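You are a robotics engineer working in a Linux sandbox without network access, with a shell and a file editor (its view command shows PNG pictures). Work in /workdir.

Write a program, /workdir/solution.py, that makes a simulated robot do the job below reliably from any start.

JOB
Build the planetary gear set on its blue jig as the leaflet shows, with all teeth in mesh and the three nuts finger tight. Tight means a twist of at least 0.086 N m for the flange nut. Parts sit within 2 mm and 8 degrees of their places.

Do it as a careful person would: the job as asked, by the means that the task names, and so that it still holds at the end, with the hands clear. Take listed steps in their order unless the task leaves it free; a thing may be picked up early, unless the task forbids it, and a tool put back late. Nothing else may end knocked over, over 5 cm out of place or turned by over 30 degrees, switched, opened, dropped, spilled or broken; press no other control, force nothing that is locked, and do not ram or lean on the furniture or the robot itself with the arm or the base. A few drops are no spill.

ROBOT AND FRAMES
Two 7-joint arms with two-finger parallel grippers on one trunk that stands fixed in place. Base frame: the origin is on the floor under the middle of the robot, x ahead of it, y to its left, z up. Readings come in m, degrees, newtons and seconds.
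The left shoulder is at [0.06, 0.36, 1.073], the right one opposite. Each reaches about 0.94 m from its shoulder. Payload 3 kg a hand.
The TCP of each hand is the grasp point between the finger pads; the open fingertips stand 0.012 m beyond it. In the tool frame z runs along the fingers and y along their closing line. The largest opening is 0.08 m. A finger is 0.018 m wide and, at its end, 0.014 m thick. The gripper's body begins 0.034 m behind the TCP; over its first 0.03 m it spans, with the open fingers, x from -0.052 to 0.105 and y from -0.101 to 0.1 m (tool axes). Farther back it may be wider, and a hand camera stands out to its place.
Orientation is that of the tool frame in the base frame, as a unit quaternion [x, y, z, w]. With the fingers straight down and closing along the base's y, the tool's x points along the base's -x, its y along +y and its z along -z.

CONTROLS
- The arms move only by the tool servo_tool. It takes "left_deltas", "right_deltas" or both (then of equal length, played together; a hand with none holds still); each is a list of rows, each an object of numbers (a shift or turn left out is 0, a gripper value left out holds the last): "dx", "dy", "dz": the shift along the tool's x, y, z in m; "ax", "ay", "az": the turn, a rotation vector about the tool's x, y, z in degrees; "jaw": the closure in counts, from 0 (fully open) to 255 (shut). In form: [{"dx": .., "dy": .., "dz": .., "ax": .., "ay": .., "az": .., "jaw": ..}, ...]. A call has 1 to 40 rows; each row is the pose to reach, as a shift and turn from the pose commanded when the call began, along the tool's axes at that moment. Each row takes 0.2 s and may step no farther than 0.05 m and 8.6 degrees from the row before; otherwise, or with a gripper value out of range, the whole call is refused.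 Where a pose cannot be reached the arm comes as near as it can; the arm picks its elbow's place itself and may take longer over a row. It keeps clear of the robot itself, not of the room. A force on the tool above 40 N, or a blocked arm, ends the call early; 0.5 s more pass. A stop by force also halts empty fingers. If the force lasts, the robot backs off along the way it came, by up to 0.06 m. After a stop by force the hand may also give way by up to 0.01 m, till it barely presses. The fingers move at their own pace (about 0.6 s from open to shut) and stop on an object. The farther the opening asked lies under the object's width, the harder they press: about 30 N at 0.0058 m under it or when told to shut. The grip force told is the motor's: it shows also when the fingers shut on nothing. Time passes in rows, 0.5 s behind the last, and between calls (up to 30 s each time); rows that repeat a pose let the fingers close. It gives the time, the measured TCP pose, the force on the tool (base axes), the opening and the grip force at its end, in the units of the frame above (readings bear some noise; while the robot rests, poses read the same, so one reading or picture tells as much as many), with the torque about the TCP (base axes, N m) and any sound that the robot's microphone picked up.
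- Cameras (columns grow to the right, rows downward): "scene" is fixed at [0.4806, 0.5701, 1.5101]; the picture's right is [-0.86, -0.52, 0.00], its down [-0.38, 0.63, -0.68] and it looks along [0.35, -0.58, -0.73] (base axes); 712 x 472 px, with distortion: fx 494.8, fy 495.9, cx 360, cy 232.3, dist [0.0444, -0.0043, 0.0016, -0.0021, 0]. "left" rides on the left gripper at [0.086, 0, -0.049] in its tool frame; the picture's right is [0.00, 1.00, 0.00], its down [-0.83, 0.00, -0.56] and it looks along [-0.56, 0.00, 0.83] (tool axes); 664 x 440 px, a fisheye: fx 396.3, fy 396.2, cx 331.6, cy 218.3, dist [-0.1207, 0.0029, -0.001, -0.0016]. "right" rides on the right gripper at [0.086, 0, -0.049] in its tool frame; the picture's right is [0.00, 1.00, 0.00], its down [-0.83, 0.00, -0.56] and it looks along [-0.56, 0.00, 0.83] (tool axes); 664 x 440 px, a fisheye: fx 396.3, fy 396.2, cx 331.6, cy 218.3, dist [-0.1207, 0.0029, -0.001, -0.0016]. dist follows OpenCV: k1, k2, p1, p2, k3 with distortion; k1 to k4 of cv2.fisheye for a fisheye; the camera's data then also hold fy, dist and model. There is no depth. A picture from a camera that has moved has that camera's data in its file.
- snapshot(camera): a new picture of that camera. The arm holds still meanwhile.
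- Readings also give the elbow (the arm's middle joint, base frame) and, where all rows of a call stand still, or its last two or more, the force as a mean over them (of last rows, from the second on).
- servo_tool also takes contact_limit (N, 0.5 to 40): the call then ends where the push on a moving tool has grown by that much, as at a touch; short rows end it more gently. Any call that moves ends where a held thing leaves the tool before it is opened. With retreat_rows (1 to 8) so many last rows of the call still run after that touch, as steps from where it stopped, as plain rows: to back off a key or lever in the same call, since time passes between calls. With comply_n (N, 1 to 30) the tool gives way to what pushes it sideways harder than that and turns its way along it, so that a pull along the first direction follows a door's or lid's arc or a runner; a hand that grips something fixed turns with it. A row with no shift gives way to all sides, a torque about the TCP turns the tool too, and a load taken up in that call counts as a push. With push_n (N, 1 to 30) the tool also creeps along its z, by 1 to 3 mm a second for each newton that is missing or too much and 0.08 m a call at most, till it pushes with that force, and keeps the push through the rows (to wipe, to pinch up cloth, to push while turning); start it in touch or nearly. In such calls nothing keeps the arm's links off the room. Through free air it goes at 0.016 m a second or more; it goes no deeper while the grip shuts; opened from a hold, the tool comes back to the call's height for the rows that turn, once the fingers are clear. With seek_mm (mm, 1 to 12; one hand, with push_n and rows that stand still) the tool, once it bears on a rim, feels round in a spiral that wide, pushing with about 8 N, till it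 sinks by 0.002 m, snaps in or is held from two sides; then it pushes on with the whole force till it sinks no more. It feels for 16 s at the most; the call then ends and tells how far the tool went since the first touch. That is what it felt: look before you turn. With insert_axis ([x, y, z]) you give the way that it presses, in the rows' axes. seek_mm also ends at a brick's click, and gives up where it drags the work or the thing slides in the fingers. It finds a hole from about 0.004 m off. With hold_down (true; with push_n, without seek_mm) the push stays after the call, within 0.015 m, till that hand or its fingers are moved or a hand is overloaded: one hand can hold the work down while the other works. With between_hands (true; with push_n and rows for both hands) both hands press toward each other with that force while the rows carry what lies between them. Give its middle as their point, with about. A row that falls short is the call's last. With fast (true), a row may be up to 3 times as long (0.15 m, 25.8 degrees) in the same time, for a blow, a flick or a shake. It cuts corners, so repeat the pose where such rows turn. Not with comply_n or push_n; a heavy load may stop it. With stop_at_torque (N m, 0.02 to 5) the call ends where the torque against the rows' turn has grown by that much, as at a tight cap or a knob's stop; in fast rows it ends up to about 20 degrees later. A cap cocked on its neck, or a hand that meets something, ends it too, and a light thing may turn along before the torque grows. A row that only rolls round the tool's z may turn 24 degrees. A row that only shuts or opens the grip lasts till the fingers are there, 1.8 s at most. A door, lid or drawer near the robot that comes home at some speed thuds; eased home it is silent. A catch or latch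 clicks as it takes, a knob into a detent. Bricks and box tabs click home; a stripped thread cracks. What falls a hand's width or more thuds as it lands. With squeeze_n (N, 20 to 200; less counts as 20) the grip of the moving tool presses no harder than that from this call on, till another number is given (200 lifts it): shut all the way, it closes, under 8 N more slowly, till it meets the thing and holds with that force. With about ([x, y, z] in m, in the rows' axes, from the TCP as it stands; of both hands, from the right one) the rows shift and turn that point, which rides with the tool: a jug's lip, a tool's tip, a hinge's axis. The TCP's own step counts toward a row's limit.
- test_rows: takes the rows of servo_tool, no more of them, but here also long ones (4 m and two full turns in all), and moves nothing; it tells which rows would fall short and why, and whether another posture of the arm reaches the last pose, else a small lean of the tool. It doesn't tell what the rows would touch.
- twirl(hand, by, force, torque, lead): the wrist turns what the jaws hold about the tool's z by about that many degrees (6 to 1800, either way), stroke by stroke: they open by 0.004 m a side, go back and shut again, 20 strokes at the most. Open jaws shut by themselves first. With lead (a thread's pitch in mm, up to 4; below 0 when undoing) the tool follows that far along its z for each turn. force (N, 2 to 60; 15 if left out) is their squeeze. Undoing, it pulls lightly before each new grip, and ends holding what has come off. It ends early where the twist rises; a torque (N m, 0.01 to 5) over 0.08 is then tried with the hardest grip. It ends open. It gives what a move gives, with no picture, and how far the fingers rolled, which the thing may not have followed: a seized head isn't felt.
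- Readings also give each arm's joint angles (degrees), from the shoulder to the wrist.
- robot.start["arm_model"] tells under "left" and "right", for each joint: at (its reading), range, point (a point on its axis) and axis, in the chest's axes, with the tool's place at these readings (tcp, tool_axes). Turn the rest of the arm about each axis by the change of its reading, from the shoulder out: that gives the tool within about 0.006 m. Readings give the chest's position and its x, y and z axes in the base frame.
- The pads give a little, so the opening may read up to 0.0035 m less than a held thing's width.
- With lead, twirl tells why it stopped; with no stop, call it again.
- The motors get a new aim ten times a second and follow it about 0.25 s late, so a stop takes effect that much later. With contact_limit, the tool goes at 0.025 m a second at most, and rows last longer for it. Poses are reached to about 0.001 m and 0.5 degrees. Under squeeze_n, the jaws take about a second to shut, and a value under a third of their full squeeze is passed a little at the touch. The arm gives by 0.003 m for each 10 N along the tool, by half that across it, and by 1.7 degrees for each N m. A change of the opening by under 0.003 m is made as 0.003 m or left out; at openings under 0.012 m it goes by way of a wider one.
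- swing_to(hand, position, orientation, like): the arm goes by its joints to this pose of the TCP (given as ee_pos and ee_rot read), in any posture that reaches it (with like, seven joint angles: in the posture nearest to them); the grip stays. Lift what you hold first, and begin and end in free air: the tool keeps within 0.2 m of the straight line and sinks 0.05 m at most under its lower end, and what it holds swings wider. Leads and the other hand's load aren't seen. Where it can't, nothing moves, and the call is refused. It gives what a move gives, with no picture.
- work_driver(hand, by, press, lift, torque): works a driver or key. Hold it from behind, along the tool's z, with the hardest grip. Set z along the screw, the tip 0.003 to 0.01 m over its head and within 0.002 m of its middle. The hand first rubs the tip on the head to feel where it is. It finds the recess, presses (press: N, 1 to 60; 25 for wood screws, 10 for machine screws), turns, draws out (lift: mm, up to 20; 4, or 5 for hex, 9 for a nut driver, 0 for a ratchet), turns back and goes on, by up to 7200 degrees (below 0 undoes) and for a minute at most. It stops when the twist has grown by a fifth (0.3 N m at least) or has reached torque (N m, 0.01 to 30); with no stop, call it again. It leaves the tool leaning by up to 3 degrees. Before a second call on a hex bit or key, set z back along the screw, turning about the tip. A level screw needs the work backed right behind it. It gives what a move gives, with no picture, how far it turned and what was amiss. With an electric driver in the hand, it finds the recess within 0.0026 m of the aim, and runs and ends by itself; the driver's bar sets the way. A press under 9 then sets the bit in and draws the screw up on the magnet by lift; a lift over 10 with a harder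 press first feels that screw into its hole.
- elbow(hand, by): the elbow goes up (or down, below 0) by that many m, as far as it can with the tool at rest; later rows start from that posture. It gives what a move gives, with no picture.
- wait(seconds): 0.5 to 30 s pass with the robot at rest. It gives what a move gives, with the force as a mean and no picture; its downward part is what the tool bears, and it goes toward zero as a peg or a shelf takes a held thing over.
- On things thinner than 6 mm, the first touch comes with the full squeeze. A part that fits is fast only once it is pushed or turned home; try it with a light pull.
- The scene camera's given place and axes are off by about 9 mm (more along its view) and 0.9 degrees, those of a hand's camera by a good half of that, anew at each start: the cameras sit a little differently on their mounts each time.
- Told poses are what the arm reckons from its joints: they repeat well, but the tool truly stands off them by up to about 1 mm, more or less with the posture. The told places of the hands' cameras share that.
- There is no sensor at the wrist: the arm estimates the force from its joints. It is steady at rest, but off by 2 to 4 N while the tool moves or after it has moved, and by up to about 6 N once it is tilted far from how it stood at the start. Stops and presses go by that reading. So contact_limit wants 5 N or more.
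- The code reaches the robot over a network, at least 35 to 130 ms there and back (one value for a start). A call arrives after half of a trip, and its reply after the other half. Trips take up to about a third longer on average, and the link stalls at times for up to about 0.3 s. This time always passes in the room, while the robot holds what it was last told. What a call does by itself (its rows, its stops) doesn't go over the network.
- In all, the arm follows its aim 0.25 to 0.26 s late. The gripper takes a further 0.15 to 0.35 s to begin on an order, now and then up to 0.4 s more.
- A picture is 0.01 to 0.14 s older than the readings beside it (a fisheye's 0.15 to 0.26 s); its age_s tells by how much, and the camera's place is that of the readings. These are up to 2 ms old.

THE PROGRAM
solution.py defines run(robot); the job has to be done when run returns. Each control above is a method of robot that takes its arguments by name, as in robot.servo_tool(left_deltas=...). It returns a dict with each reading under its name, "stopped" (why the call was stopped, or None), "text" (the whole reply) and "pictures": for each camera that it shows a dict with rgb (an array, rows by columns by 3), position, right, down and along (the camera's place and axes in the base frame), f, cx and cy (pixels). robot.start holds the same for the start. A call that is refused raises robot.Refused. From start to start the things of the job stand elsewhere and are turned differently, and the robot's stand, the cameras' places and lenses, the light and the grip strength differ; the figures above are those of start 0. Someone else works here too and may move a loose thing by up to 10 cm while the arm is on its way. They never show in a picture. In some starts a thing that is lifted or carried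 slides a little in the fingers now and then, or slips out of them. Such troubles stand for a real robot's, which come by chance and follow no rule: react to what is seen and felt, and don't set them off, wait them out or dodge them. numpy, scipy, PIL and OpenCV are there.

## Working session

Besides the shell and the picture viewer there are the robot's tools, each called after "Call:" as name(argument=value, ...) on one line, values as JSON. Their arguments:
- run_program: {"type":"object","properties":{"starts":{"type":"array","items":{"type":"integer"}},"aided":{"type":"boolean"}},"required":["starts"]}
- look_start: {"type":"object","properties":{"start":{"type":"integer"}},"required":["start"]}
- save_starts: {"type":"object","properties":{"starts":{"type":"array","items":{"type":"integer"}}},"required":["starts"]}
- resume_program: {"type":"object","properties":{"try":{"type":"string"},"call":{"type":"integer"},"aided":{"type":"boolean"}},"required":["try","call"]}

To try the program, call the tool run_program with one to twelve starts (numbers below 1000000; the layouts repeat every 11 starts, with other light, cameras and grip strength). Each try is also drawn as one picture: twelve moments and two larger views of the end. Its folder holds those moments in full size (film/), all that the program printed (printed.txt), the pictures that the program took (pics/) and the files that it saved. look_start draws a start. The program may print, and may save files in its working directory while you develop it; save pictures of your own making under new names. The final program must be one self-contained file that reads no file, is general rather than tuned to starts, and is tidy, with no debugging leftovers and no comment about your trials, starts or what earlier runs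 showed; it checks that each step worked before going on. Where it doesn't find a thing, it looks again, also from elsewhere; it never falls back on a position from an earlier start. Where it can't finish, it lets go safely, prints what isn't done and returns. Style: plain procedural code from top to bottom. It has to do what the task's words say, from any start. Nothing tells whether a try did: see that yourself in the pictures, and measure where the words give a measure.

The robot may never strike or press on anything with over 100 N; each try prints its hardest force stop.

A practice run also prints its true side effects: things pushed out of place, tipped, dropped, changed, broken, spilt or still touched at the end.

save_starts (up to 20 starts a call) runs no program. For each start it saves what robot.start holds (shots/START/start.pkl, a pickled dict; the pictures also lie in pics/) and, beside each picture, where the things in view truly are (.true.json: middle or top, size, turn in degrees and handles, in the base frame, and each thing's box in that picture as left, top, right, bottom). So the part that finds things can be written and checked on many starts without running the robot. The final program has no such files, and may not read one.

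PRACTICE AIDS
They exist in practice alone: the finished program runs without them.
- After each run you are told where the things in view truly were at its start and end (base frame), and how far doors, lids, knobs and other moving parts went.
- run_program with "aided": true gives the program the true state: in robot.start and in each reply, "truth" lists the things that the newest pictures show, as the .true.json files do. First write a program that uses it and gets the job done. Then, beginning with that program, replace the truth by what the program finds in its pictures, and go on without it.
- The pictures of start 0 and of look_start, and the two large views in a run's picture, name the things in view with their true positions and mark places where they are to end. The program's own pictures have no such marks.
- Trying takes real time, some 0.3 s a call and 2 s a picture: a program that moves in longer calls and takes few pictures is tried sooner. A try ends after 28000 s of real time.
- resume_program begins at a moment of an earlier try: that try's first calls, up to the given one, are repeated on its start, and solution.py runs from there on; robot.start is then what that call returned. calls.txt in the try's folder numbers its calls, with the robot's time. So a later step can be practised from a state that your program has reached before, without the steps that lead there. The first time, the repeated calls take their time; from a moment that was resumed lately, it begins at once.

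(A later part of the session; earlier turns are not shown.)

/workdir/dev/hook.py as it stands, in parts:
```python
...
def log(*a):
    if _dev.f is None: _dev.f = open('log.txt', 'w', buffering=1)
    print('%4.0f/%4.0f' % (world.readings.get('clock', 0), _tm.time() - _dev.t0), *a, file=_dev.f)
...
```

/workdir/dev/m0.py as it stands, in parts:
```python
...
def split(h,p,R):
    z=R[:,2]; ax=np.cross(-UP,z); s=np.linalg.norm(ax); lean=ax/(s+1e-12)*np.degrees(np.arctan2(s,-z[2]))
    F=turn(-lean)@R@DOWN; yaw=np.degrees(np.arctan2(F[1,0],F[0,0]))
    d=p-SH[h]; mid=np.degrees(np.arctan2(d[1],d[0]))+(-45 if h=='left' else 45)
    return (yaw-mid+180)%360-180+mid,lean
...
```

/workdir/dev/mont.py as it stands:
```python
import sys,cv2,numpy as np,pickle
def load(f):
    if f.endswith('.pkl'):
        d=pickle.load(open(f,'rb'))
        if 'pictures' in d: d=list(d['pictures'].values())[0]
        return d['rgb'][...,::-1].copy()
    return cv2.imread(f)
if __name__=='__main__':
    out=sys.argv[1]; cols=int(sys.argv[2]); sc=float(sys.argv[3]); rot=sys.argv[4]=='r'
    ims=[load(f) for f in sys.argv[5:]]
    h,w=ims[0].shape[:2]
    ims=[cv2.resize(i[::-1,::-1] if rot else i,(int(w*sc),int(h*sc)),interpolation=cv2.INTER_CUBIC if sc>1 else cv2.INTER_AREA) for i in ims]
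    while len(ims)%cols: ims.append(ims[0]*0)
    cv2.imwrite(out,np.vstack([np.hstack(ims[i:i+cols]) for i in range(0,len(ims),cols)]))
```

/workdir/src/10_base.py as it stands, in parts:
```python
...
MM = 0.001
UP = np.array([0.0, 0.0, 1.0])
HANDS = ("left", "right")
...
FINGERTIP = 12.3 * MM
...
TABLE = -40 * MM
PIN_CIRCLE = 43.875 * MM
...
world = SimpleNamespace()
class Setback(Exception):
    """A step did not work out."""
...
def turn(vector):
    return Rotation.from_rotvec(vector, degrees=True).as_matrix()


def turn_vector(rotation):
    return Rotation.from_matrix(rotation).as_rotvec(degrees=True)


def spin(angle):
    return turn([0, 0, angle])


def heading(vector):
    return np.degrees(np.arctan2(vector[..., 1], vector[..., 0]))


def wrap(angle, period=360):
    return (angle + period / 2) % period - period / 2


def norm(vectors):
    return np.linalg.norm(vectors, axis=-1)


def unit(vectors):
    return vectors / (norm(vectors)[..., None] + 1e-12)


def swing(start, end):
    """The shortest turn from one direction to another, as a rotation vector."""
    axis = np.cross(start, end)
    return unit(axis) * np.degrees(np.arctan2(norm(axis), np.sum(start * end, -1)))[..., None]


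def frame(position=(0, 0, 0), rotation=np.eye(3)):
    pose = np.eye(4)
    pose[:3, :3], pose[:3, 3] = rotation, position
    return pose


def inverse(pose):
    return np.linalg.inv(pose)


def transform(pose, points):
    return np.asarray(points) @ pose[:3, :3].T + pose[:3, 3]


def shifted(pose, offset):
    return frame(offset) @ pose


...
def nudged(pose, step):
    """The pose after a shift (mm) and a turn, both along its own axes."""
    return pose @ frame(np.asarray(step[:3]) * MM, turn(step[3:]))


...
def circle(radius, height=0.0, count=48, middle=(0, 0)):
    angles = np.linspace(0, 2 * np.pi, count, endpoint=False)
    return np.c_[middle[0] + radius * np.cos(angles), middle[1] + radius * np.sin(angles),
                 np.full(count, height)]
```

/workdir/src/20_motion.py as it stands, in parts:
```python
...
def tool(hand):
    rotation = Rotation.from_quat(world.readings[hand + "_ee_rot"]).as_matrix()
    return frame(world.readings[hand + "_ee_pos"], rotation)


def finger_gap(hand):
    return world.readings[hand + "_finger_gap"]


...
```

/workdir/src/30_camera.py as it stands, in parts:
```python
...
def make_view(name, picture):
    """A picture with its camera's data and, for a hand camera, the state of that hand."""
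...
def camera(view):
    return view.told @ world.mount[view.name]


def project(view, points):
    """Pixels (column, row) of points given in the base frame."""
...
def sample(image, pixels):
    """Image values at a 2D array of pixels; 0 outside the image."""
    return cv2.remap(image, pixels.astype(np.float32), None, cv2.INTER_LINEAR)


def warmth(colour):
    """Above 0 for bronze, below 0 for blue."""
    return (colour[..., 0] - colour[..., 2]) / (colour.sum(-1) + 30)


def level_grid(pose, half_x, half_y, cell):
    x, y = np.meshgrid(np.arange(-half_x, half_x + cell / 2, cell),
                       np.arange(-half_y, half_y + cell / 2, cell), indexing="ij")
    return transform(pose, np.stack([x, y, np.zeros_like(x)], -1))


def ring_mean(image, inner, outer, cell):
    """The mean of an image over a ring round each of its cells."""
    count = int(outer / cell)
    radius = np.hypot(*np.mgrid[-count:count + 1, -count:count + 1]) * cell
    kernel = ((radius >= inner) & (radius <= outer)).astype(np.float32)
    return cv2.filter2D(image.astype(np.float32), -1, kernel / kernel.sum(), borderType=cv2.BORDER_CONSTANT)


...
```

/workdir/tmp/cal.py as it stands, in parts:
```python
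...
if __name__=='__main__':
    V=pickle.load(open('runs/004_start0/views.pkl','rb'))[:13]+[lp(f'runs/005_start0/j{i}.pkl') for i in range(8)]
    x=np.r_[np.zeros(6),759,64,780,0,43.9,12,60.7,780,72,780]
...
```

```bash
cd /workdir
cat runs/007_start*/log.txt | awk 'NR%2==0'; ls -l --time-style=full-iso runs/007_start*/film.png | cut -c40-60 | tr '\n' ' '
cat > dev/data.py <<'E'
import sys,glob,json,pickle,os,time
exec(''.join(open(f).read() for f in sorted(glob.glob('/workdir/src/*.py'))))
np.set_printoptions(suppress=True, precision=1, linewidth=200)
def load_run(d,idx=None):
    meta=pickle.load(open(d+'/views.pkl','rb'))
    fs=sorted([f for f in glob.glob(d+'/pics/*.png') if not os.path.basename(f).startswith('000_')],key=lambda f:int(os.path.basename(f).split('_')[0]))
    world.mount={n:np.eye(4) for n in HANDS+('scene',)}; out=[]
    for i,(m,f) in enumerate(zip(meta,fs)):
        if idx is not None and i not in idx: continue
        p={k:(np.array(v) if isinstance(v,list) else v) for k,v in json.load(open(f[:-3]+'json')).items()}
        p['rgb']=cv2.imread(f)[...,::-1].copy(); n=m['name']
        if n in HANDS: world.readings={n+'_ee_pos':m['tool'][:3,3],n+'_ee_rot':Rotation.from_matrix(m['tool'][:3,:3]).as_quat(),n+'_finger_gap':m['gap']}
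        v=make_view(n,p); v.truth=m['truth']; v.meta=m; v.index=i; out.append(v)
    return out
KIND={'bronze thrust washer':'washer','needle bearing':'bearing','planet gear':'planet','sun gear':'sun','ring gear':'ring','three-armed plate':'plate','flange nut':'nut'}
def truths(views):
    out=[]
    for v in views:
        for t in v.truth or []:
            if t['name'] in KIND and not any(o['name']==t['name'] and norm(np.subtract(o['centre'],t['centre']))<.005 for o in out): out.append(t)
    return out
def save(name,ims,cols):
    ims=[np.clip(i,0,255).astype(np.uint8) for i in ims]; ims=[np.dstack([i]*3) if i.ndim==2 else i for i in ims]
    while len(ims)%cols: ims.append(ims[0]*0)
    cv2.imwrite(name,np.vstack([np.hstack(ims[i:i+cols]) for i in range(0,len(ims),cols)])[...,::-1])
E
python3 dev/mont.py tmp/a.png 4 0.6 r $(ls runs/007_start20/pics/*.png | sed -n '5,6p;8,16p;18,19p;21,23p')
```

```text
  19/  18 3.7699044 [761.  67. 776.] 0.0
  18/  18 3.4933805 [756.  13. 774.] 1.0
  19/  19 3.787705 [761. 114. 766.] 0.0
  19/  17 3.6774716 [759.  11. 770.] 0.0
  17/  17 3.780919 [760.  14. 778.] 0.0
  18/  18 3.6908207 [758.  14. 772.] 0.0
  19/  19 3.529918 [762. 180. 772.] -45.0
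  19/  18 3.686831 [760.  15. 776.] 0.0
  18/  18 3.47899 [762.  18. 768.] 0.0
  18/  17 3.3995943 [754. 113. 778.] -1.0
  19/  19 3.5856318 [760. 162. 776.] 0.0
1-01 00:00:00.0000000 1-01 00:00:00.0000000 1-01 00:00:00.0000000 1-01 00:00:00.0000000 1-01 00:00:00.0000000 1-01 00:00:00.0000000 1-01 00:00:00.0000000 1-01 00:00:00.0000000 1-01 00:00:00.0000000 1-01 00:00:00.0000000 1-01 00:00:00.0000000 
```

View /workdir/tmp/a.png

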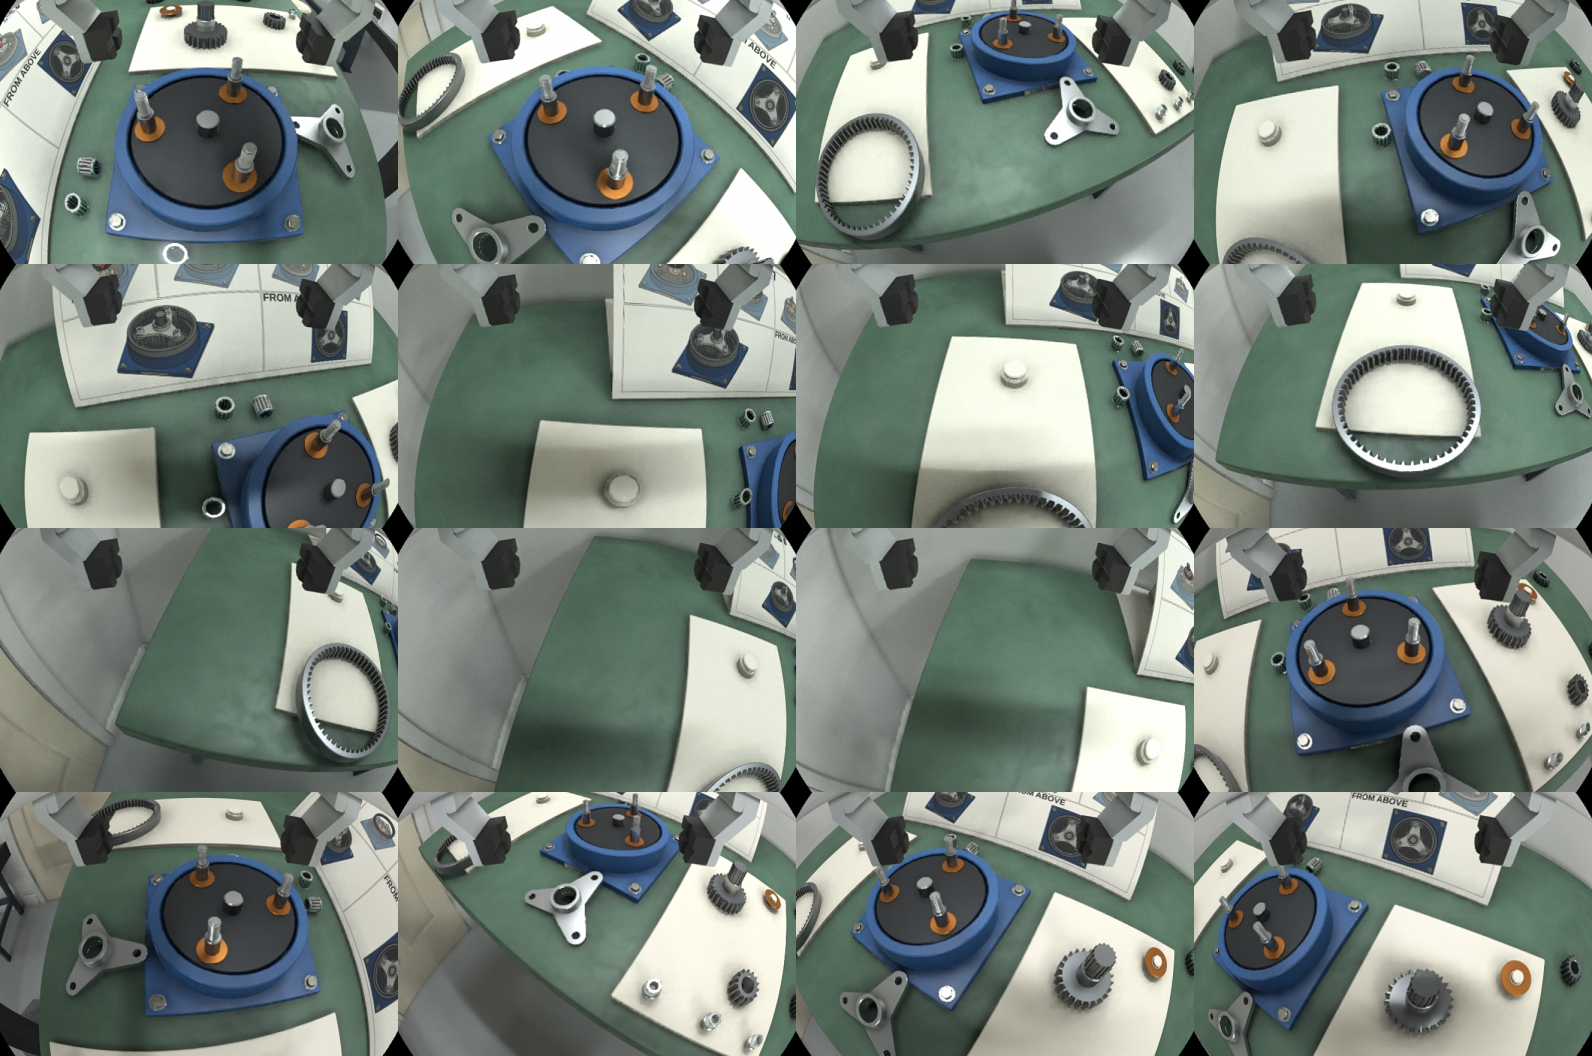

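```bash
cd /workdir; cat > src/40_models.py <<'E'
# ---------------------------------------------------------------- shapes (in mm)

def disc(radius, middle=(0, 0), corners=64):
    return circle(radius, 0, corners, middle)[:, :2]


def repeated(outline, times):
    """A closed outline made of one piece that is repeated round the axis."""
    return np.vstack([np.asarray(outline) @ spin(360 * k / times)[:2, :2].T for k in range(times)])


def toothed(teeth, flank):
    """A gear's outline from (radius, half width) pairs that run from a tooth's foot to its tip."""
    return repeated([(x, -y) for x, y in flank] + list(flank[::-1]), teeth)


def layers(kind):
    """A thing as a stack of (outline, holes, bottom, top)."""
    pins = disc(PIN_CIRCLE / MM, corners=3)
    arm = [(11, -19)] + [pins[0] + spin(angle)[:2, 0] * 10 for angle in np.linspace(-75, 75, 11)]
    return {
        "washer": [(disc(19), [disc(8.3)], 0, 2)],
        "bearing": [(disc(8.3), [disc(6.2)], 0, 18)],
        "planet": [(toothed(15, [(14.4, 1.2), (17, 1.1), (19, 0.3)]), [disc(9.1)], 0, 18)],
        "sun": [(toothed(24, [(24.5, 1.3), (27, 1.1), (29.2, 0.3)]), [], 0, 18), (disc(11), [], 18, 58)],
        "ring": [(disc(72), [toothed(54, [(63.6, 1.9), (58.7, 0.4)])], 0, 18)],
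        "plate": [(repeated(arm, 3), [disc(12.5)] + [disc(4.4, pin) for pin in pins], 0, 5),
                  (disc(17), [disc(12.5)], 5, 17)],
        "nut": [(disc(8.5), [], 0, 1.5), (disc(7.4, corners=6), [], 1.5, 8.5), (disc(6.1), [disc(4)], 8.5, 11)],
    }[kind]


def along_outline(outline, height, spacing):
    """Evenly spaced points on a closed outline, each with its direction, as rows of six."""
    closed = np.vstack([outline, outline[:1]])
    sides = np.diff(closed, axis=0)
    run_length = np.r_[0, np.cumsum(norm(sides))]
    stations = np.arange(spacing / 2, run_length[-1], spacing)
    side = np.searchsorted(run_length, stations) - 1
    direction = unit(sides[side])
    points = closed[side] + direction * (stations - run_length[side])[:, None]
    return np.c_[points * MM, np.full(len(side), height * MM), direction, np.zeros(len(side))]


@lru_cache(None)
def edges(kind):
    """The sharp edges of a thing."""
    if kind == "jig":
        washers = [along_outline(disc(12, pin), 0, 1.5) for pin in disc(PIN_CIRCLE / MM, corners=3)]
        return np.vstack(washers + [along_outline(disc(60.75), 0, 3)])
    spacing = {"ring": 2.3, "plate": 2.0, "sun": 1.7}.get(kind, 1.2)
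    return np.vstack([along_outline(line, height, spacing)
                      for outline, holes, bottom, top in layers(kind)
                      for line in [outline] + holes for height in (bottom, top)
                      if height == top or line is outline])


@lru_cache(None)
def solid(kind):
    """A thing as half-millimetre cells [z, y, x], with its axis in the middle."""
    cells = np.zeros((120, 301, 301), bool)
    for outline, holes, bottom, top in layers(kind):
        section = np.zeros(cells.shape[1:], np.uint8)
        cv2.fillPoly(section, [np.round(line * 2 + 150).astype(np.int32) for line in [outline] + holes], 1)
        cells[int(2 * bottom) + 1:int(2 * top)] |= cv2.erode(section, np.ones((3, 3))) > 0
    return cells


def hand_boxes(gap):
    """The hand as boxes (low corner, high corner) in the tool's frame, the fingers first."""
    half = gap / 2 / MM
    finger = np.array([[(-9, half, -9), (9, half + 14, FINGERTIP / MM)],
                       [(-10, half + 2, -20), (10, half + 20, -9)],
                       [(-11, half + 2, -36), (11, half + 27, -20)]])
    body = [[(-18, -101, -48), (18, 101, -34)], [(-32, -104, -110), (32, 104, -48)],
            [(-52, -22, -90), (-28, 22, -37)], [(70, -15, -85), (108, 15, -43)],
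            [(-55, -55, -260), (55, 55, -110)]]
    return np.concatenate([finger, np.sort(finger * [1, -1, 1], axis=1), body]) * MM


E
cat > src/50_match.py <<'E'
# ---------------------------------------------------------------- matching shapes to pictures

def open_area(view):
    """1 where a hand camera sees past the fingers and the dark corners of its lens."""
    if not hasattr(view, "open"):
        area = np.zeros(view.colour.shape[:2], np.uint8)
        cv2.circle(area, (int(view.lens["cx"]), int(view.lens["cy"])), int(0.52 * area.shape[1]), 1, -1)
        area[:3], area[-3:], area[:, :3], area[:, -3:] = 0, 0, 0, 0
        for box in hand_boxes(view.gap)[:6]:
            corners = np.stack(np.meshgrid(*box.T), -1).reshape(-1, 3)
            pixels = project(view, transform(view.tool, corners))
            cv2.fillConvexPoly(area, cv2.convexHull(np.round(pixels).astype(np.int32)), 0)
        view.open = area
    return view.open


def edge_field(view):
    """The direction of the edge at each pixel as a doubled angle, fading out where there is only grain."""
    if not hasattr(view, "field"):
        down, right = np.gradient(view.colour, axis=(0, 1))
        energy = (right ** 2 + down ** 2).sum(-1)
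        doubled = np.dstack([(right ** 2 - down ** 2).sum(-1), 2 * (right * down).sum(-1)])
        view.strength = energy / (energy + 6 * np.median(energy))
        level = 0.5 * (energy + cv2.GaussianBlur(energy, (0, 0), 2.5)) + 6 * np.median(energy)
        view.field = doubled / level[..., None]
    return view.field


def behind_jig(points, eye):
    """Which points the jig's drum hides from an eye."""
    back = inverse(world.jig)
    points, eye = transform(back, points), transform(back, eye)
    crossing = points + (eye - points) * (-points[..., 2] / (eye[2] - points[..., 2]))[..., None]
    return (points[..., 2] < -4 * MM) & (np.minimum(norm(crossing[..., :2]), norm(points[..., :2])) < 0.073)


def flanks(kind, eye):
    """Lines along a round part's side: its two outlines and, on needles and splines, the stripes between."""
    if kind not in ("bearing", "sun"):
        return np.zeros((0, 6))
    radius, bottom, top = (8.5, 1, 17) if kind == "bearing" else (11, 20, 57)
    return np.array([np.r_[spin(heading(eye) + angle)[:, 0] * radius * MM + UP * height * MM, UP]
                     for angle in (-87, 87) for height in np.arange(bottom, top, 1.2)])


def visible_edges(kind, pose, view):
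    """The edges of a thing at this pose that a view can show."""
    eye = transform(inverse(pose), camera(view)[:3, 3])
    lines = np.vstack([edges(kind), flanks(kind, eye)])
    if kind != "jig":
        rays = lines[:, None, :3] + unit(eye - lines[:, :3])[:, None] * np.geomspace(1, 45, 14)[:, None] * MM
        x, y, z = np.clip(np.round(rays / MM * 2 + [150, 150, 0]), 0, [300, 300, 119]).astype(int).T
        lines = lines[~solid(kind)[z, y, x].any(0)]
    points = transform(pose, lines[:, :3])
    seen = sample(open_area(view), project(view, points)[None])[0] > 0
    return lines[seen & ((kind == "jig") | ~behind_jig(points, camera(view)[:3, 3]))]


def edge_pixels(view, pose, lines):
    """Where edges lie in a picture, and their normals there."""
    pixels = project(view, transform(pose, lines[:, :3]))
    tangent = unit(project(view, transform(pose, lines[:, :3] + 0.1 * MM * lines[:, 3:])) - pixels)
    return pixels, tangent[:, ::-1] * [1, -1]


def agreement(kind, pose, views, offsets=np.zeros((1, 3))):
    """How well the pictures' edges run along those of a thing (0 to about 1), for each shift of its pose."""
    total, count = np.zeros(len(offsets)), 0
    for view in views:
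        lines = visible_edges(kind, pose, view)
        if len(lines):
            pixels, normal = edge_pixels(view, pose, lines)
            moved = project(view, transform(pose, lines[:, :3]) + MM * np.eye(3)[:, None])
            places = pixels + np.tensordot(offsets / MM, moved - pixels, 1)
            doubled = np.c_[normal[:, 0] ** 2 - normal[:, 1] ** 2, 2 * normal[:, 0] * normal[:, 1]]
            total += sample(edge_field(view), places).reshape(len(offsets), -1) @ doubled.ravel()
            count += len(lines)
    return total / max(count, 0.3 * len(edges(kind)))


def offset_grid(half_size, step):
    return level_grid(np.eye(4), half_size, half_size, step).reshape(-1, 3)


def search(kind, poses, views, offsets, keep=1):
    """The best few of these poses, each at its best shift."""
    found = []
    for pose in poses:
        scores = agreement(kind, pose, views, offsets)
        found.append((scores.max(), shifted(pose, offsets[scores.argmax()])))
    return sorted(found, key=lambda entry: -entry[0])[:keep]


def nearest_edges(view, pixels, normal, span):
    """How far along each normal the picture's edge lies, and how clear it is."""
    steps = np.arange(-span - 0.5, span + 0.51, 0.25)
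    places = pixels[:, None] + steps[:, None] * normal[:, None]
    colour = cv2.remap(view.colour, places.astype(np.float32), None, cv2.INTER_CUBIC)
    slope = norm(colour[:, 4:] - colour[:, :-4])
    doubled = np.c_[normal[:, 0] ** 2 - normal[:, 1] ** 2, 2 * normal[:, 0] * normal[:, 1]]
    aligned = np.clip((sample(edge_field(view), places[:, 2:-2]) * doubled[:, None]).sum(-1), 0, 1)
    peaks = slope >= ndimage.maximum_filter1d(slope, 7, axis=1)
    peaks[:, [0, -1]] = False
    merit = peaks * np.sqrt(slope) * aligned * (1 - 0.5 * (steps[2:-2] / span) ** 2)
    rows, best = np.arange(len(pixels)), merit.argmax(1)
    return steps[2:-2][best], (aligned * peaks)[rows, best]


def fit(kind, pose, views, spread, prior=None, spans=(4, 3, 2, 2)):
    """Pull a pose onto the pictures' edges.

    `spread` says how far it is expected to lie from `prior`, in mm and degrees along its own axes.
    """
    prior = pose if prior is None else prior
    for span in spans:
        rows, errors, weights = [np.zeros((0, 6))], [[]], [[]]
        for view in views:
            lines = visible_edges(kind, pose, view)
            if len(lines):
                pixels, normal = edge_pixels(view, pose, lines)
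                error, weight = nearest_edges(view, pixels, normal, span)
                moved = [project(view, transform(nudged(pose, step), lines[:, :3])) for step in 0.1 * np.eye(6)]
                rows.append(((moved - pixels) * normal).sum(-1).T / 0.1)
                errors.append(error)
                weights.append(weight)
        rows, errors, weights = np.vstack(rows), np.concatenate(errors), np.concatenate(weights)
        back = inverse(pose) @ prior
        pull = np.r_[back[:3, 3] / MM, turn_vector(back[:3, :3])]
        stiffness = 2.0 / np.square(spread)
        step = np.zeros(6)
        for scale in (span, span / 2, span / 3, span / 3):
            trust = weights / (1 + ((errors - rows @ step) / scale) ** 2) ** 2
            step = np.linalg.solve(rows.T @ (rows * trust[:, None]) + np.diag(stiffness),
                                   rows.T @ (trust * errors) + stiffness * pull)
        pose = nudged(pose, step)
    return agreement(kind, pose, views)[0], pose


E
cat > src/55_calib.py <<'E'
# ---------------------------------------------------------------- the jig and the cameras

def jig_in_view(view):
    """The jig's pose as a single picture shows it, and how well that matches."""
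    middles, pixels = circle(PIN_CIRCLE, count=3), []
    for middle in middles:
        grid = level_grid(world.jig @ frame(middle), 0.04, 0.04, 0.5 * MM)
        bronze = warmth(sample(view.colour, project(view, grid))) > 0.15
        score = ring_mean(bronze, 7 * MM, 12 * MM, 0.5 * MM) - ring_mean(bronze, 12.5 * MM, 16 * MM, 0.5 * MM)
        pixels.append(project(view, grid.reshape(-1, 3)[score.argmax()]))

    def misfit(step):
        seen = project(view, transform(nudged(world.jig, step), middles))
        return np.r_[(seen - pixels).ravel(), step / [10, 10, 10, 1, 1, 2]]

    rough = nudged(world.jig, least_squares(misfit, np.zeros(6), loss="soft_l1").x)
    return fit("jig", rough, [view], [9, 9, 9, 2, 2, 2], spans=(8, 5, 3, 2, 2))


def calibrate(views, height_spread):
    """Find the jig's pose and how the hand cameras really sit on their mounts."""
    sightings = []
    for view in views:
        score, pose = jig_in_view(view)
        if score > 0.55:
            sightings.append((view, inverse(camera(view)) @ pose))
    if any(sum(view.name == hand for view, _ in sightings) < 3 for hand in {view.name for view in views}):
        raise Setback("the jig does not show clearly")

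    def unpack(values):
        jig = nudged(world.jig, np.r_[values[:3], 0, 0, values[3]])
        return jig, {"left": nudged(np.eye(4), values[4:10]), "right": nudged(np.eye(4), values[10:])}

    def misfit(values):
        jig, mount = unpack(values)
        errors = [values / np.r_[50, 50, height_spread / MM, 10, ([4] * 3 + [0.5] * 3) * 2]]
        for view, seen in sightings:
            error = inverse(jig) @ view.told @ mount[view.name] @ seen
            errors += [error[:3, 3] / (0.3 * MM), turn_vector(error[:3, :3]) / 0.2]
        return np.concatenate(errors)

    solution = least_squares(misfit, np.zeros(16), loss="soft_l1", f_scale=2)
    world.jig, mount = unpack(solution.x)
    world.mount.update(mount)
    for view in views:
        del view.open
    return solution


E
cat > tmp/t.py <<'E'
exec(open('dev/data.py').read())
np.set_printoptions(precision=2)
for s in range(11,22):
    d=f'runs/007_start{s}'; V=load_run(d,[0,1,2,3,13,14,15,16]); l=open(d+'/log.txt').read().split('\n')[1]
    world.jig=frame(np.array(l.split('[')[1].split(']')[0].split(),float)/1000,spin(float(l.split()[-1])))
    t=time.time(); sc=np.array([jig_in_view(v)[0] for v in V]); calibrate(V,.05); z=world.jig[2,3]; world.jig[2,3]=.78; r=calibrate(V,.0001)
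    print(s,sc,round(z*1000,1),world.jig[:2,3]*1000,heading(world.jig[:3,0]).round(2),r.x[4:].round(1),(r.fun[16:].reshape(-1,6).std(0)*[.3,.3,.3,.2,.2,.2]),round(time.time()-t,1))
    pickle.dump((world.jig,world.mount),open(d+'/cal.pkl','wb'))
E
python3 tmp/t.py
```

```text
11 [1.05 0.95 0.93 0.97 1.03 0.98 1.01 1.02] 775.5 [760.22  65.82] -0.05 [-1.2 -1.1 -1.7 -0.5 -0.1  0.1 -4.7  2.2 -7.4 -0.3  0.4  0.3] [0.31 0.29 0.58 0.16 0.15 0.13] 1.3
12 [1.04 1.02 0.99 1.   1.03 1.   1.01 0.98] 781.5 [759.57  15.77] 0.19 [ 3.  -0.6  3.8 -1.2  0.3  0.2  3.5 -1.7 -0.5 -1.2  0.5 -0.2] [0.4  0.25 0.78 0.12 0.11 0.1 ] 1.3
13 [1.05 0.98 0.97 0.99 1.04 1.   0.98 1.  ] 779.2 [760.72 115.82] 0.15 [ 1.9  3.9 -8.1 -0.8 -0.1 -0.4 -2.9 -5.1  5.  -0.4  0.3 -0.5] [0.44 0.28 0.68 0.25 0.16 0.11] 1.3
14 [1.06 1.04 1.03 1.   0.98 0.96 0.98 0.95] 774.4 [759.27  13.38] 0.16 [ -1.7   0.7 -13.   -0.3   0.7   0.3   1.4   6.3   4.8  -0.5  -0.1   0.4] [0.4  0.52 0.55 0.21 0.18 0.1 ] 1.3
15 [1.05 1.06 1.01 1.03 1.01 1.02 1.   0.98] 781.9 [760.09  15.67] -0.04 [ 0.3 -2.   2.4 -0.5  0.3  0.4 -2.5 -2.8 -0.  -0.5  0.4 -0.5] [0.29 0.29 0.59 0.11 0.06 0.09] 1.3
16 [1.06 1.01 0.98 1.02 1.03 0.98 1.01 0.96] 777.3 [758.9   15.02] -0.15 [ 0.5  2.5 -9.1 -0.2  0.3  0.  -4.6  0.3  3.8 -1.  -0.   0.1] [0.26 0.13 0.49 0.16 0.16 0.09] 1.3
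17 [1.05 1.04 1.01 1.   1.07 1.05 1.04 1.05] 775.8 [758.83 179.18] -45.26 [  0.9  -1.9 -15.2  -0.3  -0.6   0.2  -3.8  -2.9  -2.3  -0.1   0.    0.3] [0.12 0.14 0.47 0.07 0.09 0.12] 1.4
18 [1.04 1.01 0.98 1.   1.04 1.01 1.03 1.01] 776.0 [760.75  15.53] -0.13 [ 2.6 -1.4 -7.2 -0.3 -0.2  0.2 -9.6 -3.  -3.4 -0.3  0.4 -0.3] [0.44 0.2  0.79 0.17 0.15 0.1 ] 1.4
19 [1.06 0.99 0.98 1.02 1.04 1.   0.96 0.95] 778.8 [758.96  15.52] -0.29 [-6.2 -0.1 -9.3 -0.9  0.2 -0.2  4.1 -0.8  4.  -0.9 -0.   0.2] [0.18 0.15 0.68 0.22 0.1  0.07] 1.3
20 [1.05 0.99 0.96 0.99 1.02 1.05 1.03 0.99] 782.3 [758.93 116.11] -0.3 [ 5.3  0.4  6.8 -0.8  0.2 -0.  -1.8  3.4  1.2 -0.3  0.3 -0.1] [0.48 0.46 0.73 0.11 0.08 0.11] 1.3
21 [1.1  1.05 1.06 1.06 1.08 1.09 1.05 1.05] 777.1 [759.68 164.71] 0.12 [-1.7 -4.2 -9.  -0.4  0.8  0.3  0.3 -1.5 -1.7 -0.4  0.2 -0.1] [0.14 0.13 0.45 0.13 0.14 0.07] 1.3
```

```bash
cd /workdir; cat > tmp/t.py <<'E'
exec(open('dev/data.py').read())
np.set_printoptions(precision=2)
A=[];E=[]
for s in range(11,22):
    d=f'runs/007_start{s}'; V=load_run(d,[0,1,2,3,13,14,15,16]); world.jig,world.mount=pickle.load(open(d+'/cal.pkl','rb'))
    a=[]
    for v in V:
        p=jig_in_view(v)[1]; e=p@inverse(world.jig); Rt=v.tool[:3,:3].T
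        a.append(np.r_[Rt@(p[:3,3]-world.jig[:3,3])*1000,Rt@turn_vector(e[:3,:3])])
        L=visible_edges('jig',p,v); px,n=edge_pixels(v,p,L); er,w=nearest_edges(v,px,n,2)
        out=np.cross(L[:,3:],UP); sc=((project(v,transform(p,L[:,:3]+out*MM))-px)*n).sum(1)
        ang=wrap(heading(out@p[:3,:3].T)-heading(v.tool[:3,0]))
        E.append(np.c_[norm(L[:,:2])>.058,ang,er/sc,w])
    A.append(a); print(s,np.array(a)[:,2])
A=np.array(A); print(A.mean(0)); print(A.std(0).mean(0)); E=np.vstack(E)
for k in (0,1): print([round(float(np.median(E[(E[:,0]==k)&(abs(wrap(E[:,1]-a))<15)&(E[:,3]>.5),2])),2) for a in range(0,360,30)])
E
python3 tmp/t.py
```

```text
11 [-1.06  0.05  0.19  0.15 -1.26  0.59  0.3  -0.06]
12 [-1.41  0.2   0.42 -0.08 -1.7   0.34  0.19  0.11]
13 [-1.21  0.07  0.21  0.5  -1.25  0.07  0.39  0.24]
14 [-0.83  0.16  0.27  0.26 -1.2   0.25  0.15  0.12]
15 [-1.26  0.39  0.14  0.14 -0.77  0.05  0.46  0.14]
16 [-0.86  0.29  0.23 -0.07 -1.23  0.16  0.23  0.17]
17 [-0.9  -0.09  0.54  0.19 -0.57 -0.13  0.63  0.05]
18 [-1.37  0.34  0.12  0.12 -1.41 -0.04  0.43  0.1 ]
19 [-1.26  0.24  0.21  0.14 -1.35 -0.04  0.21  0.25]
20 [-1.65  0.03  0.29  0.42 -0.99  0.13  0.04  0.49]
21 [-0.61 -0.42  0.43  0.55 -0.67  0.09  0.24  0.26]
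[[ 0.38 -0.13 -1.13  0.01 -0.17  0.  ]
 [-0.18  0.16  0.12 -0.16  0.1   0.04]
 [-0.04  0.04  0.28  0.16  0.2   0.01]
 [-0.14 -0.07  0.21 -0.07 -0.02 -0.1 ]
 [ 0.35  0.02 -1.13  0.18  0.01  0.07]
 [-0.01  0.23  0.13 -0.02  0.01 -0.1 ]
 [-0.26 -0.25  0.3   0.01  0.07  0.03]
 [-0.18  0.02  0.17 -0.08  0.    0.04]]
[0.25 0.21 0.21 0.14 0.11 0.08]
[-0.33, -0.33, -0.27, -0.14, 0.11, 0.26, 0.22, 0.29, 0.13, -0.13, -0.28, -0.34]
[0.45, 0.41, 0.16, -0.14, -0.18, -0.21, -0.22, -0.21, -0.18, -0.14, 0.12, 0.34]
```

```bash
cd /workdir; python3 - <<'E'
import re
f='src/50_match.py'; s=open(f).read()
s=s.replace('def nearest_edges(view, pixels, normal, span):','def nearest_edges(view, pixels, normal, span, by_hue):')
s=s.replace('''    slope = norm(colour[:, 4:] - colour[:, :-4])
''','''    change = colour[:, 4:] - colour[:, :-4]
    slope = abs(change[..., 0] - change[..., 2]) if by_hue else norm(change)
''')
s=s.replace('nearest_edges(view, pixels, normal, span)','nearest_edges(view, pixels, normal, span, kind in ("jig", "washer"))')
open(f,'w').write(s)
f='tmp/t.py'; s=open(f).read()
s=s.replace('n,2)','n,2,True)').replace("    a=[]\n","    a=[]; world.mount={n:np.eye(4) for n in world.mount}; r=calibrate(V,.0001); pickle.dump((world.jig,world.mount),open(d+'/cal.pkl','wb'))\n").replace("print(s,np.array(a)[:,2])","print(s,world.jig[:2,3]*1000,r.x[4:].round(1))")
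open(f,'w').write(s)
E
python3 tmp/t.py
```

```text
11 [760.42  65.88] [-1.2  0.4 -2.3 -0.1 -0.   0.1 -4.1  4.1 -8.4  0.2  0.2  0.2]
12 [759.72  15.69] [ 2.9  0.8  3.3 -0.9  0.3  0.3  3.4  0.2 -1.4 -0.6  0.5 -0.2]
13 [760.9  115.79] [ 1.9  5.1 -9.3 -0.5 -0.1 -0.3 -2.1 -3.7  3.9  0.   0.1 -0.5]
14 [759.43  13.46] [ -1.8   1.7 -14.1  -0.1   0.8   0.2   1.8   7.3   4.7  -0.2  -0.2   0.3]
15 [760.2   15.56] [ 0.2 -0.7  2.  -0.1  0.3  0.4 -2.3 -1.6 -0.4 -0.2  0.3 -0.5]
16 [759.01  15.  ] [ 0.5  3.6 -9.9  0.1  0.3  0.  -4.4  1.7  3.6 -0.6 -0.1  0. ]
17 [759.   179.11] [  1.4  -1.1 -15.9  -0.   -0.7   0.2  -3.8  -2.3  -3.1   0.   -0.    0.3]
18 [760.89  15.54] [ 2.2 -0.3 -7.9  0.1 -0.1  0.2 -9.2 -1.3 -4.   0.1  0.3 -0.4]
19 [759.07  15.42] [ -6.4   1.9 -10.3  -0.4   0.2  -0.3   4.3   0.6   3.6  -0.5  -0.1   0.1]
20 [759.04 116.06] [ 5.7  1.9  6.6 -0.3  0.1  0.  -1.4  4.8  0.5  0.1  0.2 -0.1]
21 [759.91 164.86] [ -1.6  -2.8 -10.4  -0.    0.9   0.2   0.3  -0.9  -3.   -0.3   0.1  -0.2]
[[-0.24 -0.13  0.26  0.   -0.01  0.02]
 [-0.03  0.04 -0.26 -0.08 -0.02  0.01]
 [ 0.23  0.17  0.    0.02  0.14 -0.03]
 [ 0.02 -0.06  0.02  0.07 -0.05 -0.02]
 [-0.2  -0.05  0.24  0.    0.08  0.  ]
 [ 0.25  0.17 -0.14  0.01  0.04 -0.01]
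 [-0.09 -0.18 -0.05  0.09  0.03  0.03]
 [ 0.03  0.06 -0.03 -0.03 -0.08  0.04]]
[0.22 0.19 0.18 0.12 0.12 0.04]
[0.0, 0.0, -0.11, 0.0, 0.13, 0.32, 0.48, 0.31, 0.15, 0.0, -0.11, 0.0]
[0.14, 0.15, 0.0, 0.0, 0.0, -0.2, -0.22, -0.2, -0.16, -0.13, 0.0, 0.14]
```

```bash
cd /workdir
cat >> dev/data.py <<'E'
def plane(v,o,a,b,half,n=400,grid=5,gam=.7):
    g=np.linspace(-half,half,n)/1000; P=np.array(o)+g[None,:,None]*np.array(a)-g[:,None,None]*np.array(b)
    im=cv2.remap(v.lens['rgb'],project(v,P).astype(np.float32),None,cv2.INTER_CUBIC); im=(255*(im/255.)**gam).astype(np.uint8)
    for u in np.arange(-(half//grid)*grid,half+.1,grid):
        for w in np.arange(-(half//grid)*grid,half+.1,grid):
            cv2.circle(im,(int(round((u+half)/2/half*(n-1))),int(round((w+half)/2/half*(n-1)))),1,(255,0,0) if u==0 or w==0 else (0,255,255),-1)
    return im
def top(v,o,half,**k): return plane(v,o,[1,0,0],[0,1,0],half,**k)
def side(v,o,half,**k): return plane(v,o,unit(np.cross(np.array(o)-camera(v)[:3,3],UP)),UP,half,**k)
def overlay(kind,pose,v,n=300,gam=.7):
    allpx=project(v,transform(pose,edges(kind)[:,:3])); c=(allpx.max(0)+allpx.min(0))/2; h=np.ptp(allpx,axis=0).max()*.62+6; k=n/2/h
    im=cv2.warpAffine(v.lens['rgb'],np.array([[k,0,n/2-k*c[0]],[0,k,n/2-k*c[1]]]),(n,n),flags=cv2.INTER_CUBIC); im=(255*(im/255.)**gam).astype(np.uint8)
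    L=visible_edges(kind,pose,v)
    for x,y in np.round((project(v,transform(pose,L[:,:3]))-c)*k+n/2).astype(int):
        if 0<=x<n-1 and 0<=y<n-1: im[y:y+2,x:x+2]=(255,0,0)
    return im
def survey_run(s):
    d=f'runs/007_start{s}'; V=load_run(d); world.jig,world.mount=pickle.load(open(d+'/cal.pkl','rb')); return V
E
cat > tmp/t.py <<'E'
exec(open('dev/data.py').read())
V=survey_run(20)
def bestview(p,want):
    def c(v):
        d=camera(v)[:3,3]-p; return abs(norm(swing(UP,d))-want)*.004+norm(d)+(sample(open_area(v),project(v,p+circle(.03))[None]).min()==0)
    return min(V,key=c)
s=np.array([.761,-.057,.748]); b=np.array([.866,.137,.749]); n=np.array([.594,-.03,.758]); J=world.jig[:3,3]; pin=transform(world.jig,circle(PIN_CIRCLE,count=3))[1]
ims=[top(bestview(s,5),s+UP*.018,35),top(bestview(s+UP*.058,15),s+UP*.058,20),side(bestview(s+UP*.03,50),s+UP*.03,40),top(bestview(b,10),b,15),
 side(bestview(n,55),n,20),side(bestview(pin+UP*.02,50),pin+UP*.02,25),top(bestview(J,30),J+UP*.013,15),top(V[0],J-UP*.03,100,grid=10)]
for t in (25,30,35):
    a=turn([0,t,0])@UP; o=np.array([.92,.121,.74])+a*.13
    ims.append(np.mean([plane(V[i],o,[0,-1,0],a,240,grid=40) for i in (6,19,7)],0))
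ims.append(top(V[6],[.9,.2,.74],140,grid=20))
save('tmp/a.png',ims,4)
E
python3 tmp/t.py
```

```text
(no output)
```

View /workdir/tmp/a.png

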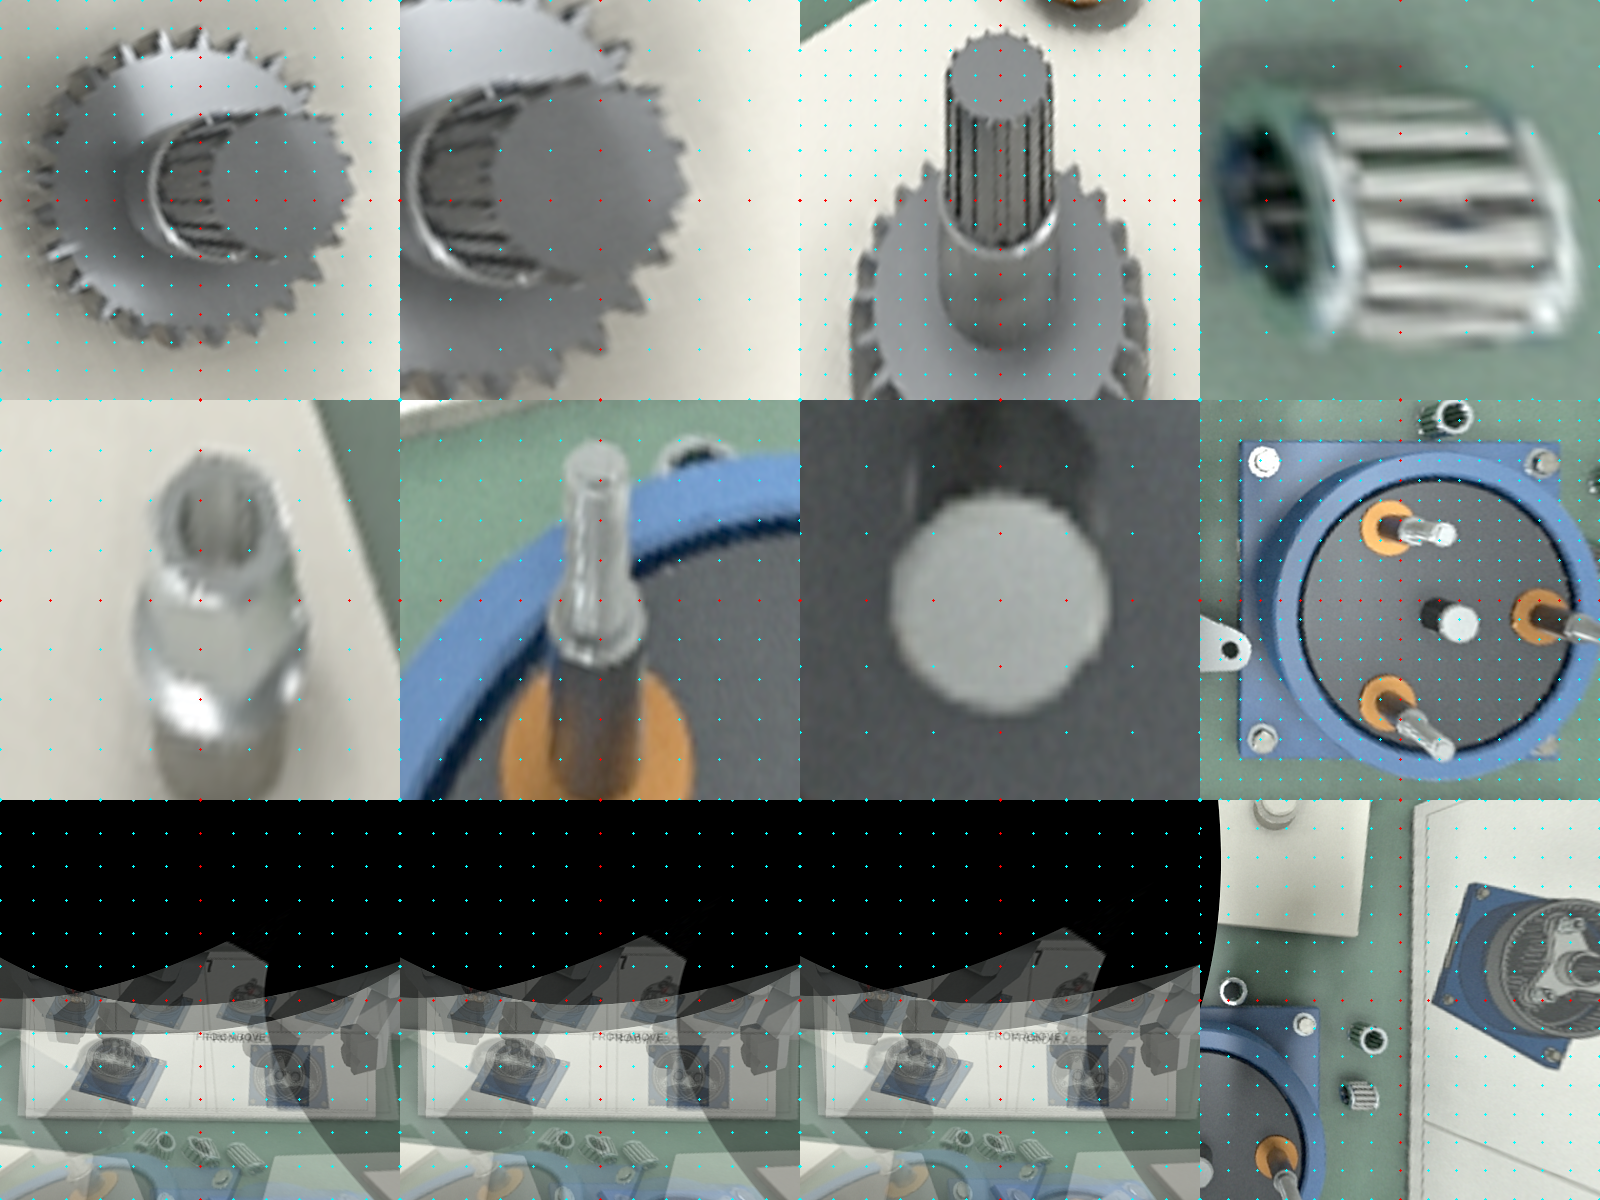

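```bash
cd /workdir
sed -i 's/\[\], 0, 18), (disc(11), \[\], 18, 58)\]/[], 0, 18),\n                (disc(12), [], 18, 35.5), (disc(10.5), [], 35.5, 58)]/' src/40_models.py
cat > tmp/t.py <<'E'
exec(open('dev/data.py').read())
ims=[]
for s in (11,13,17):
    V=survey_run(s); t=time.time()
    G=level_grid(world.jig@frame([0,0,TABLE]),.32,.6,.002)
    col=0;busy=0;W=1e-9
    for v in V:
        edge_field(v)
        px=project(v,G); eye=camera(v)[:3,3]; d=eye-G
        w=sample(open_area(v),px)*~behind_jig(G,eye)*(d[...,2]/norm(d))**10
        c=sample(v.colour,px); col=col+w[...,None]*c; W=W+w
        busy=busy+w*sample(cv2.blur(v.strength,(3,3)),project(v,G+UP*.016))
    col/=W[...,None]; busy/=W
    green=(2*col[...,1]-col[...,0]-col[...,2])/(col.sum(-1)+1); gr=(col[...,1]-col[...,0])/(col.sum(-1)+1)
    ims+=[i[::-1,::-1] for i in (col,busy*255,128+gr*1000)]; print(time.time()-t)
save('tmp/a.png',ims,3)
E
python3 tmp/t.py
```

```text
1.960597038269043
1.7818224430084229
1.7812221050262451
```

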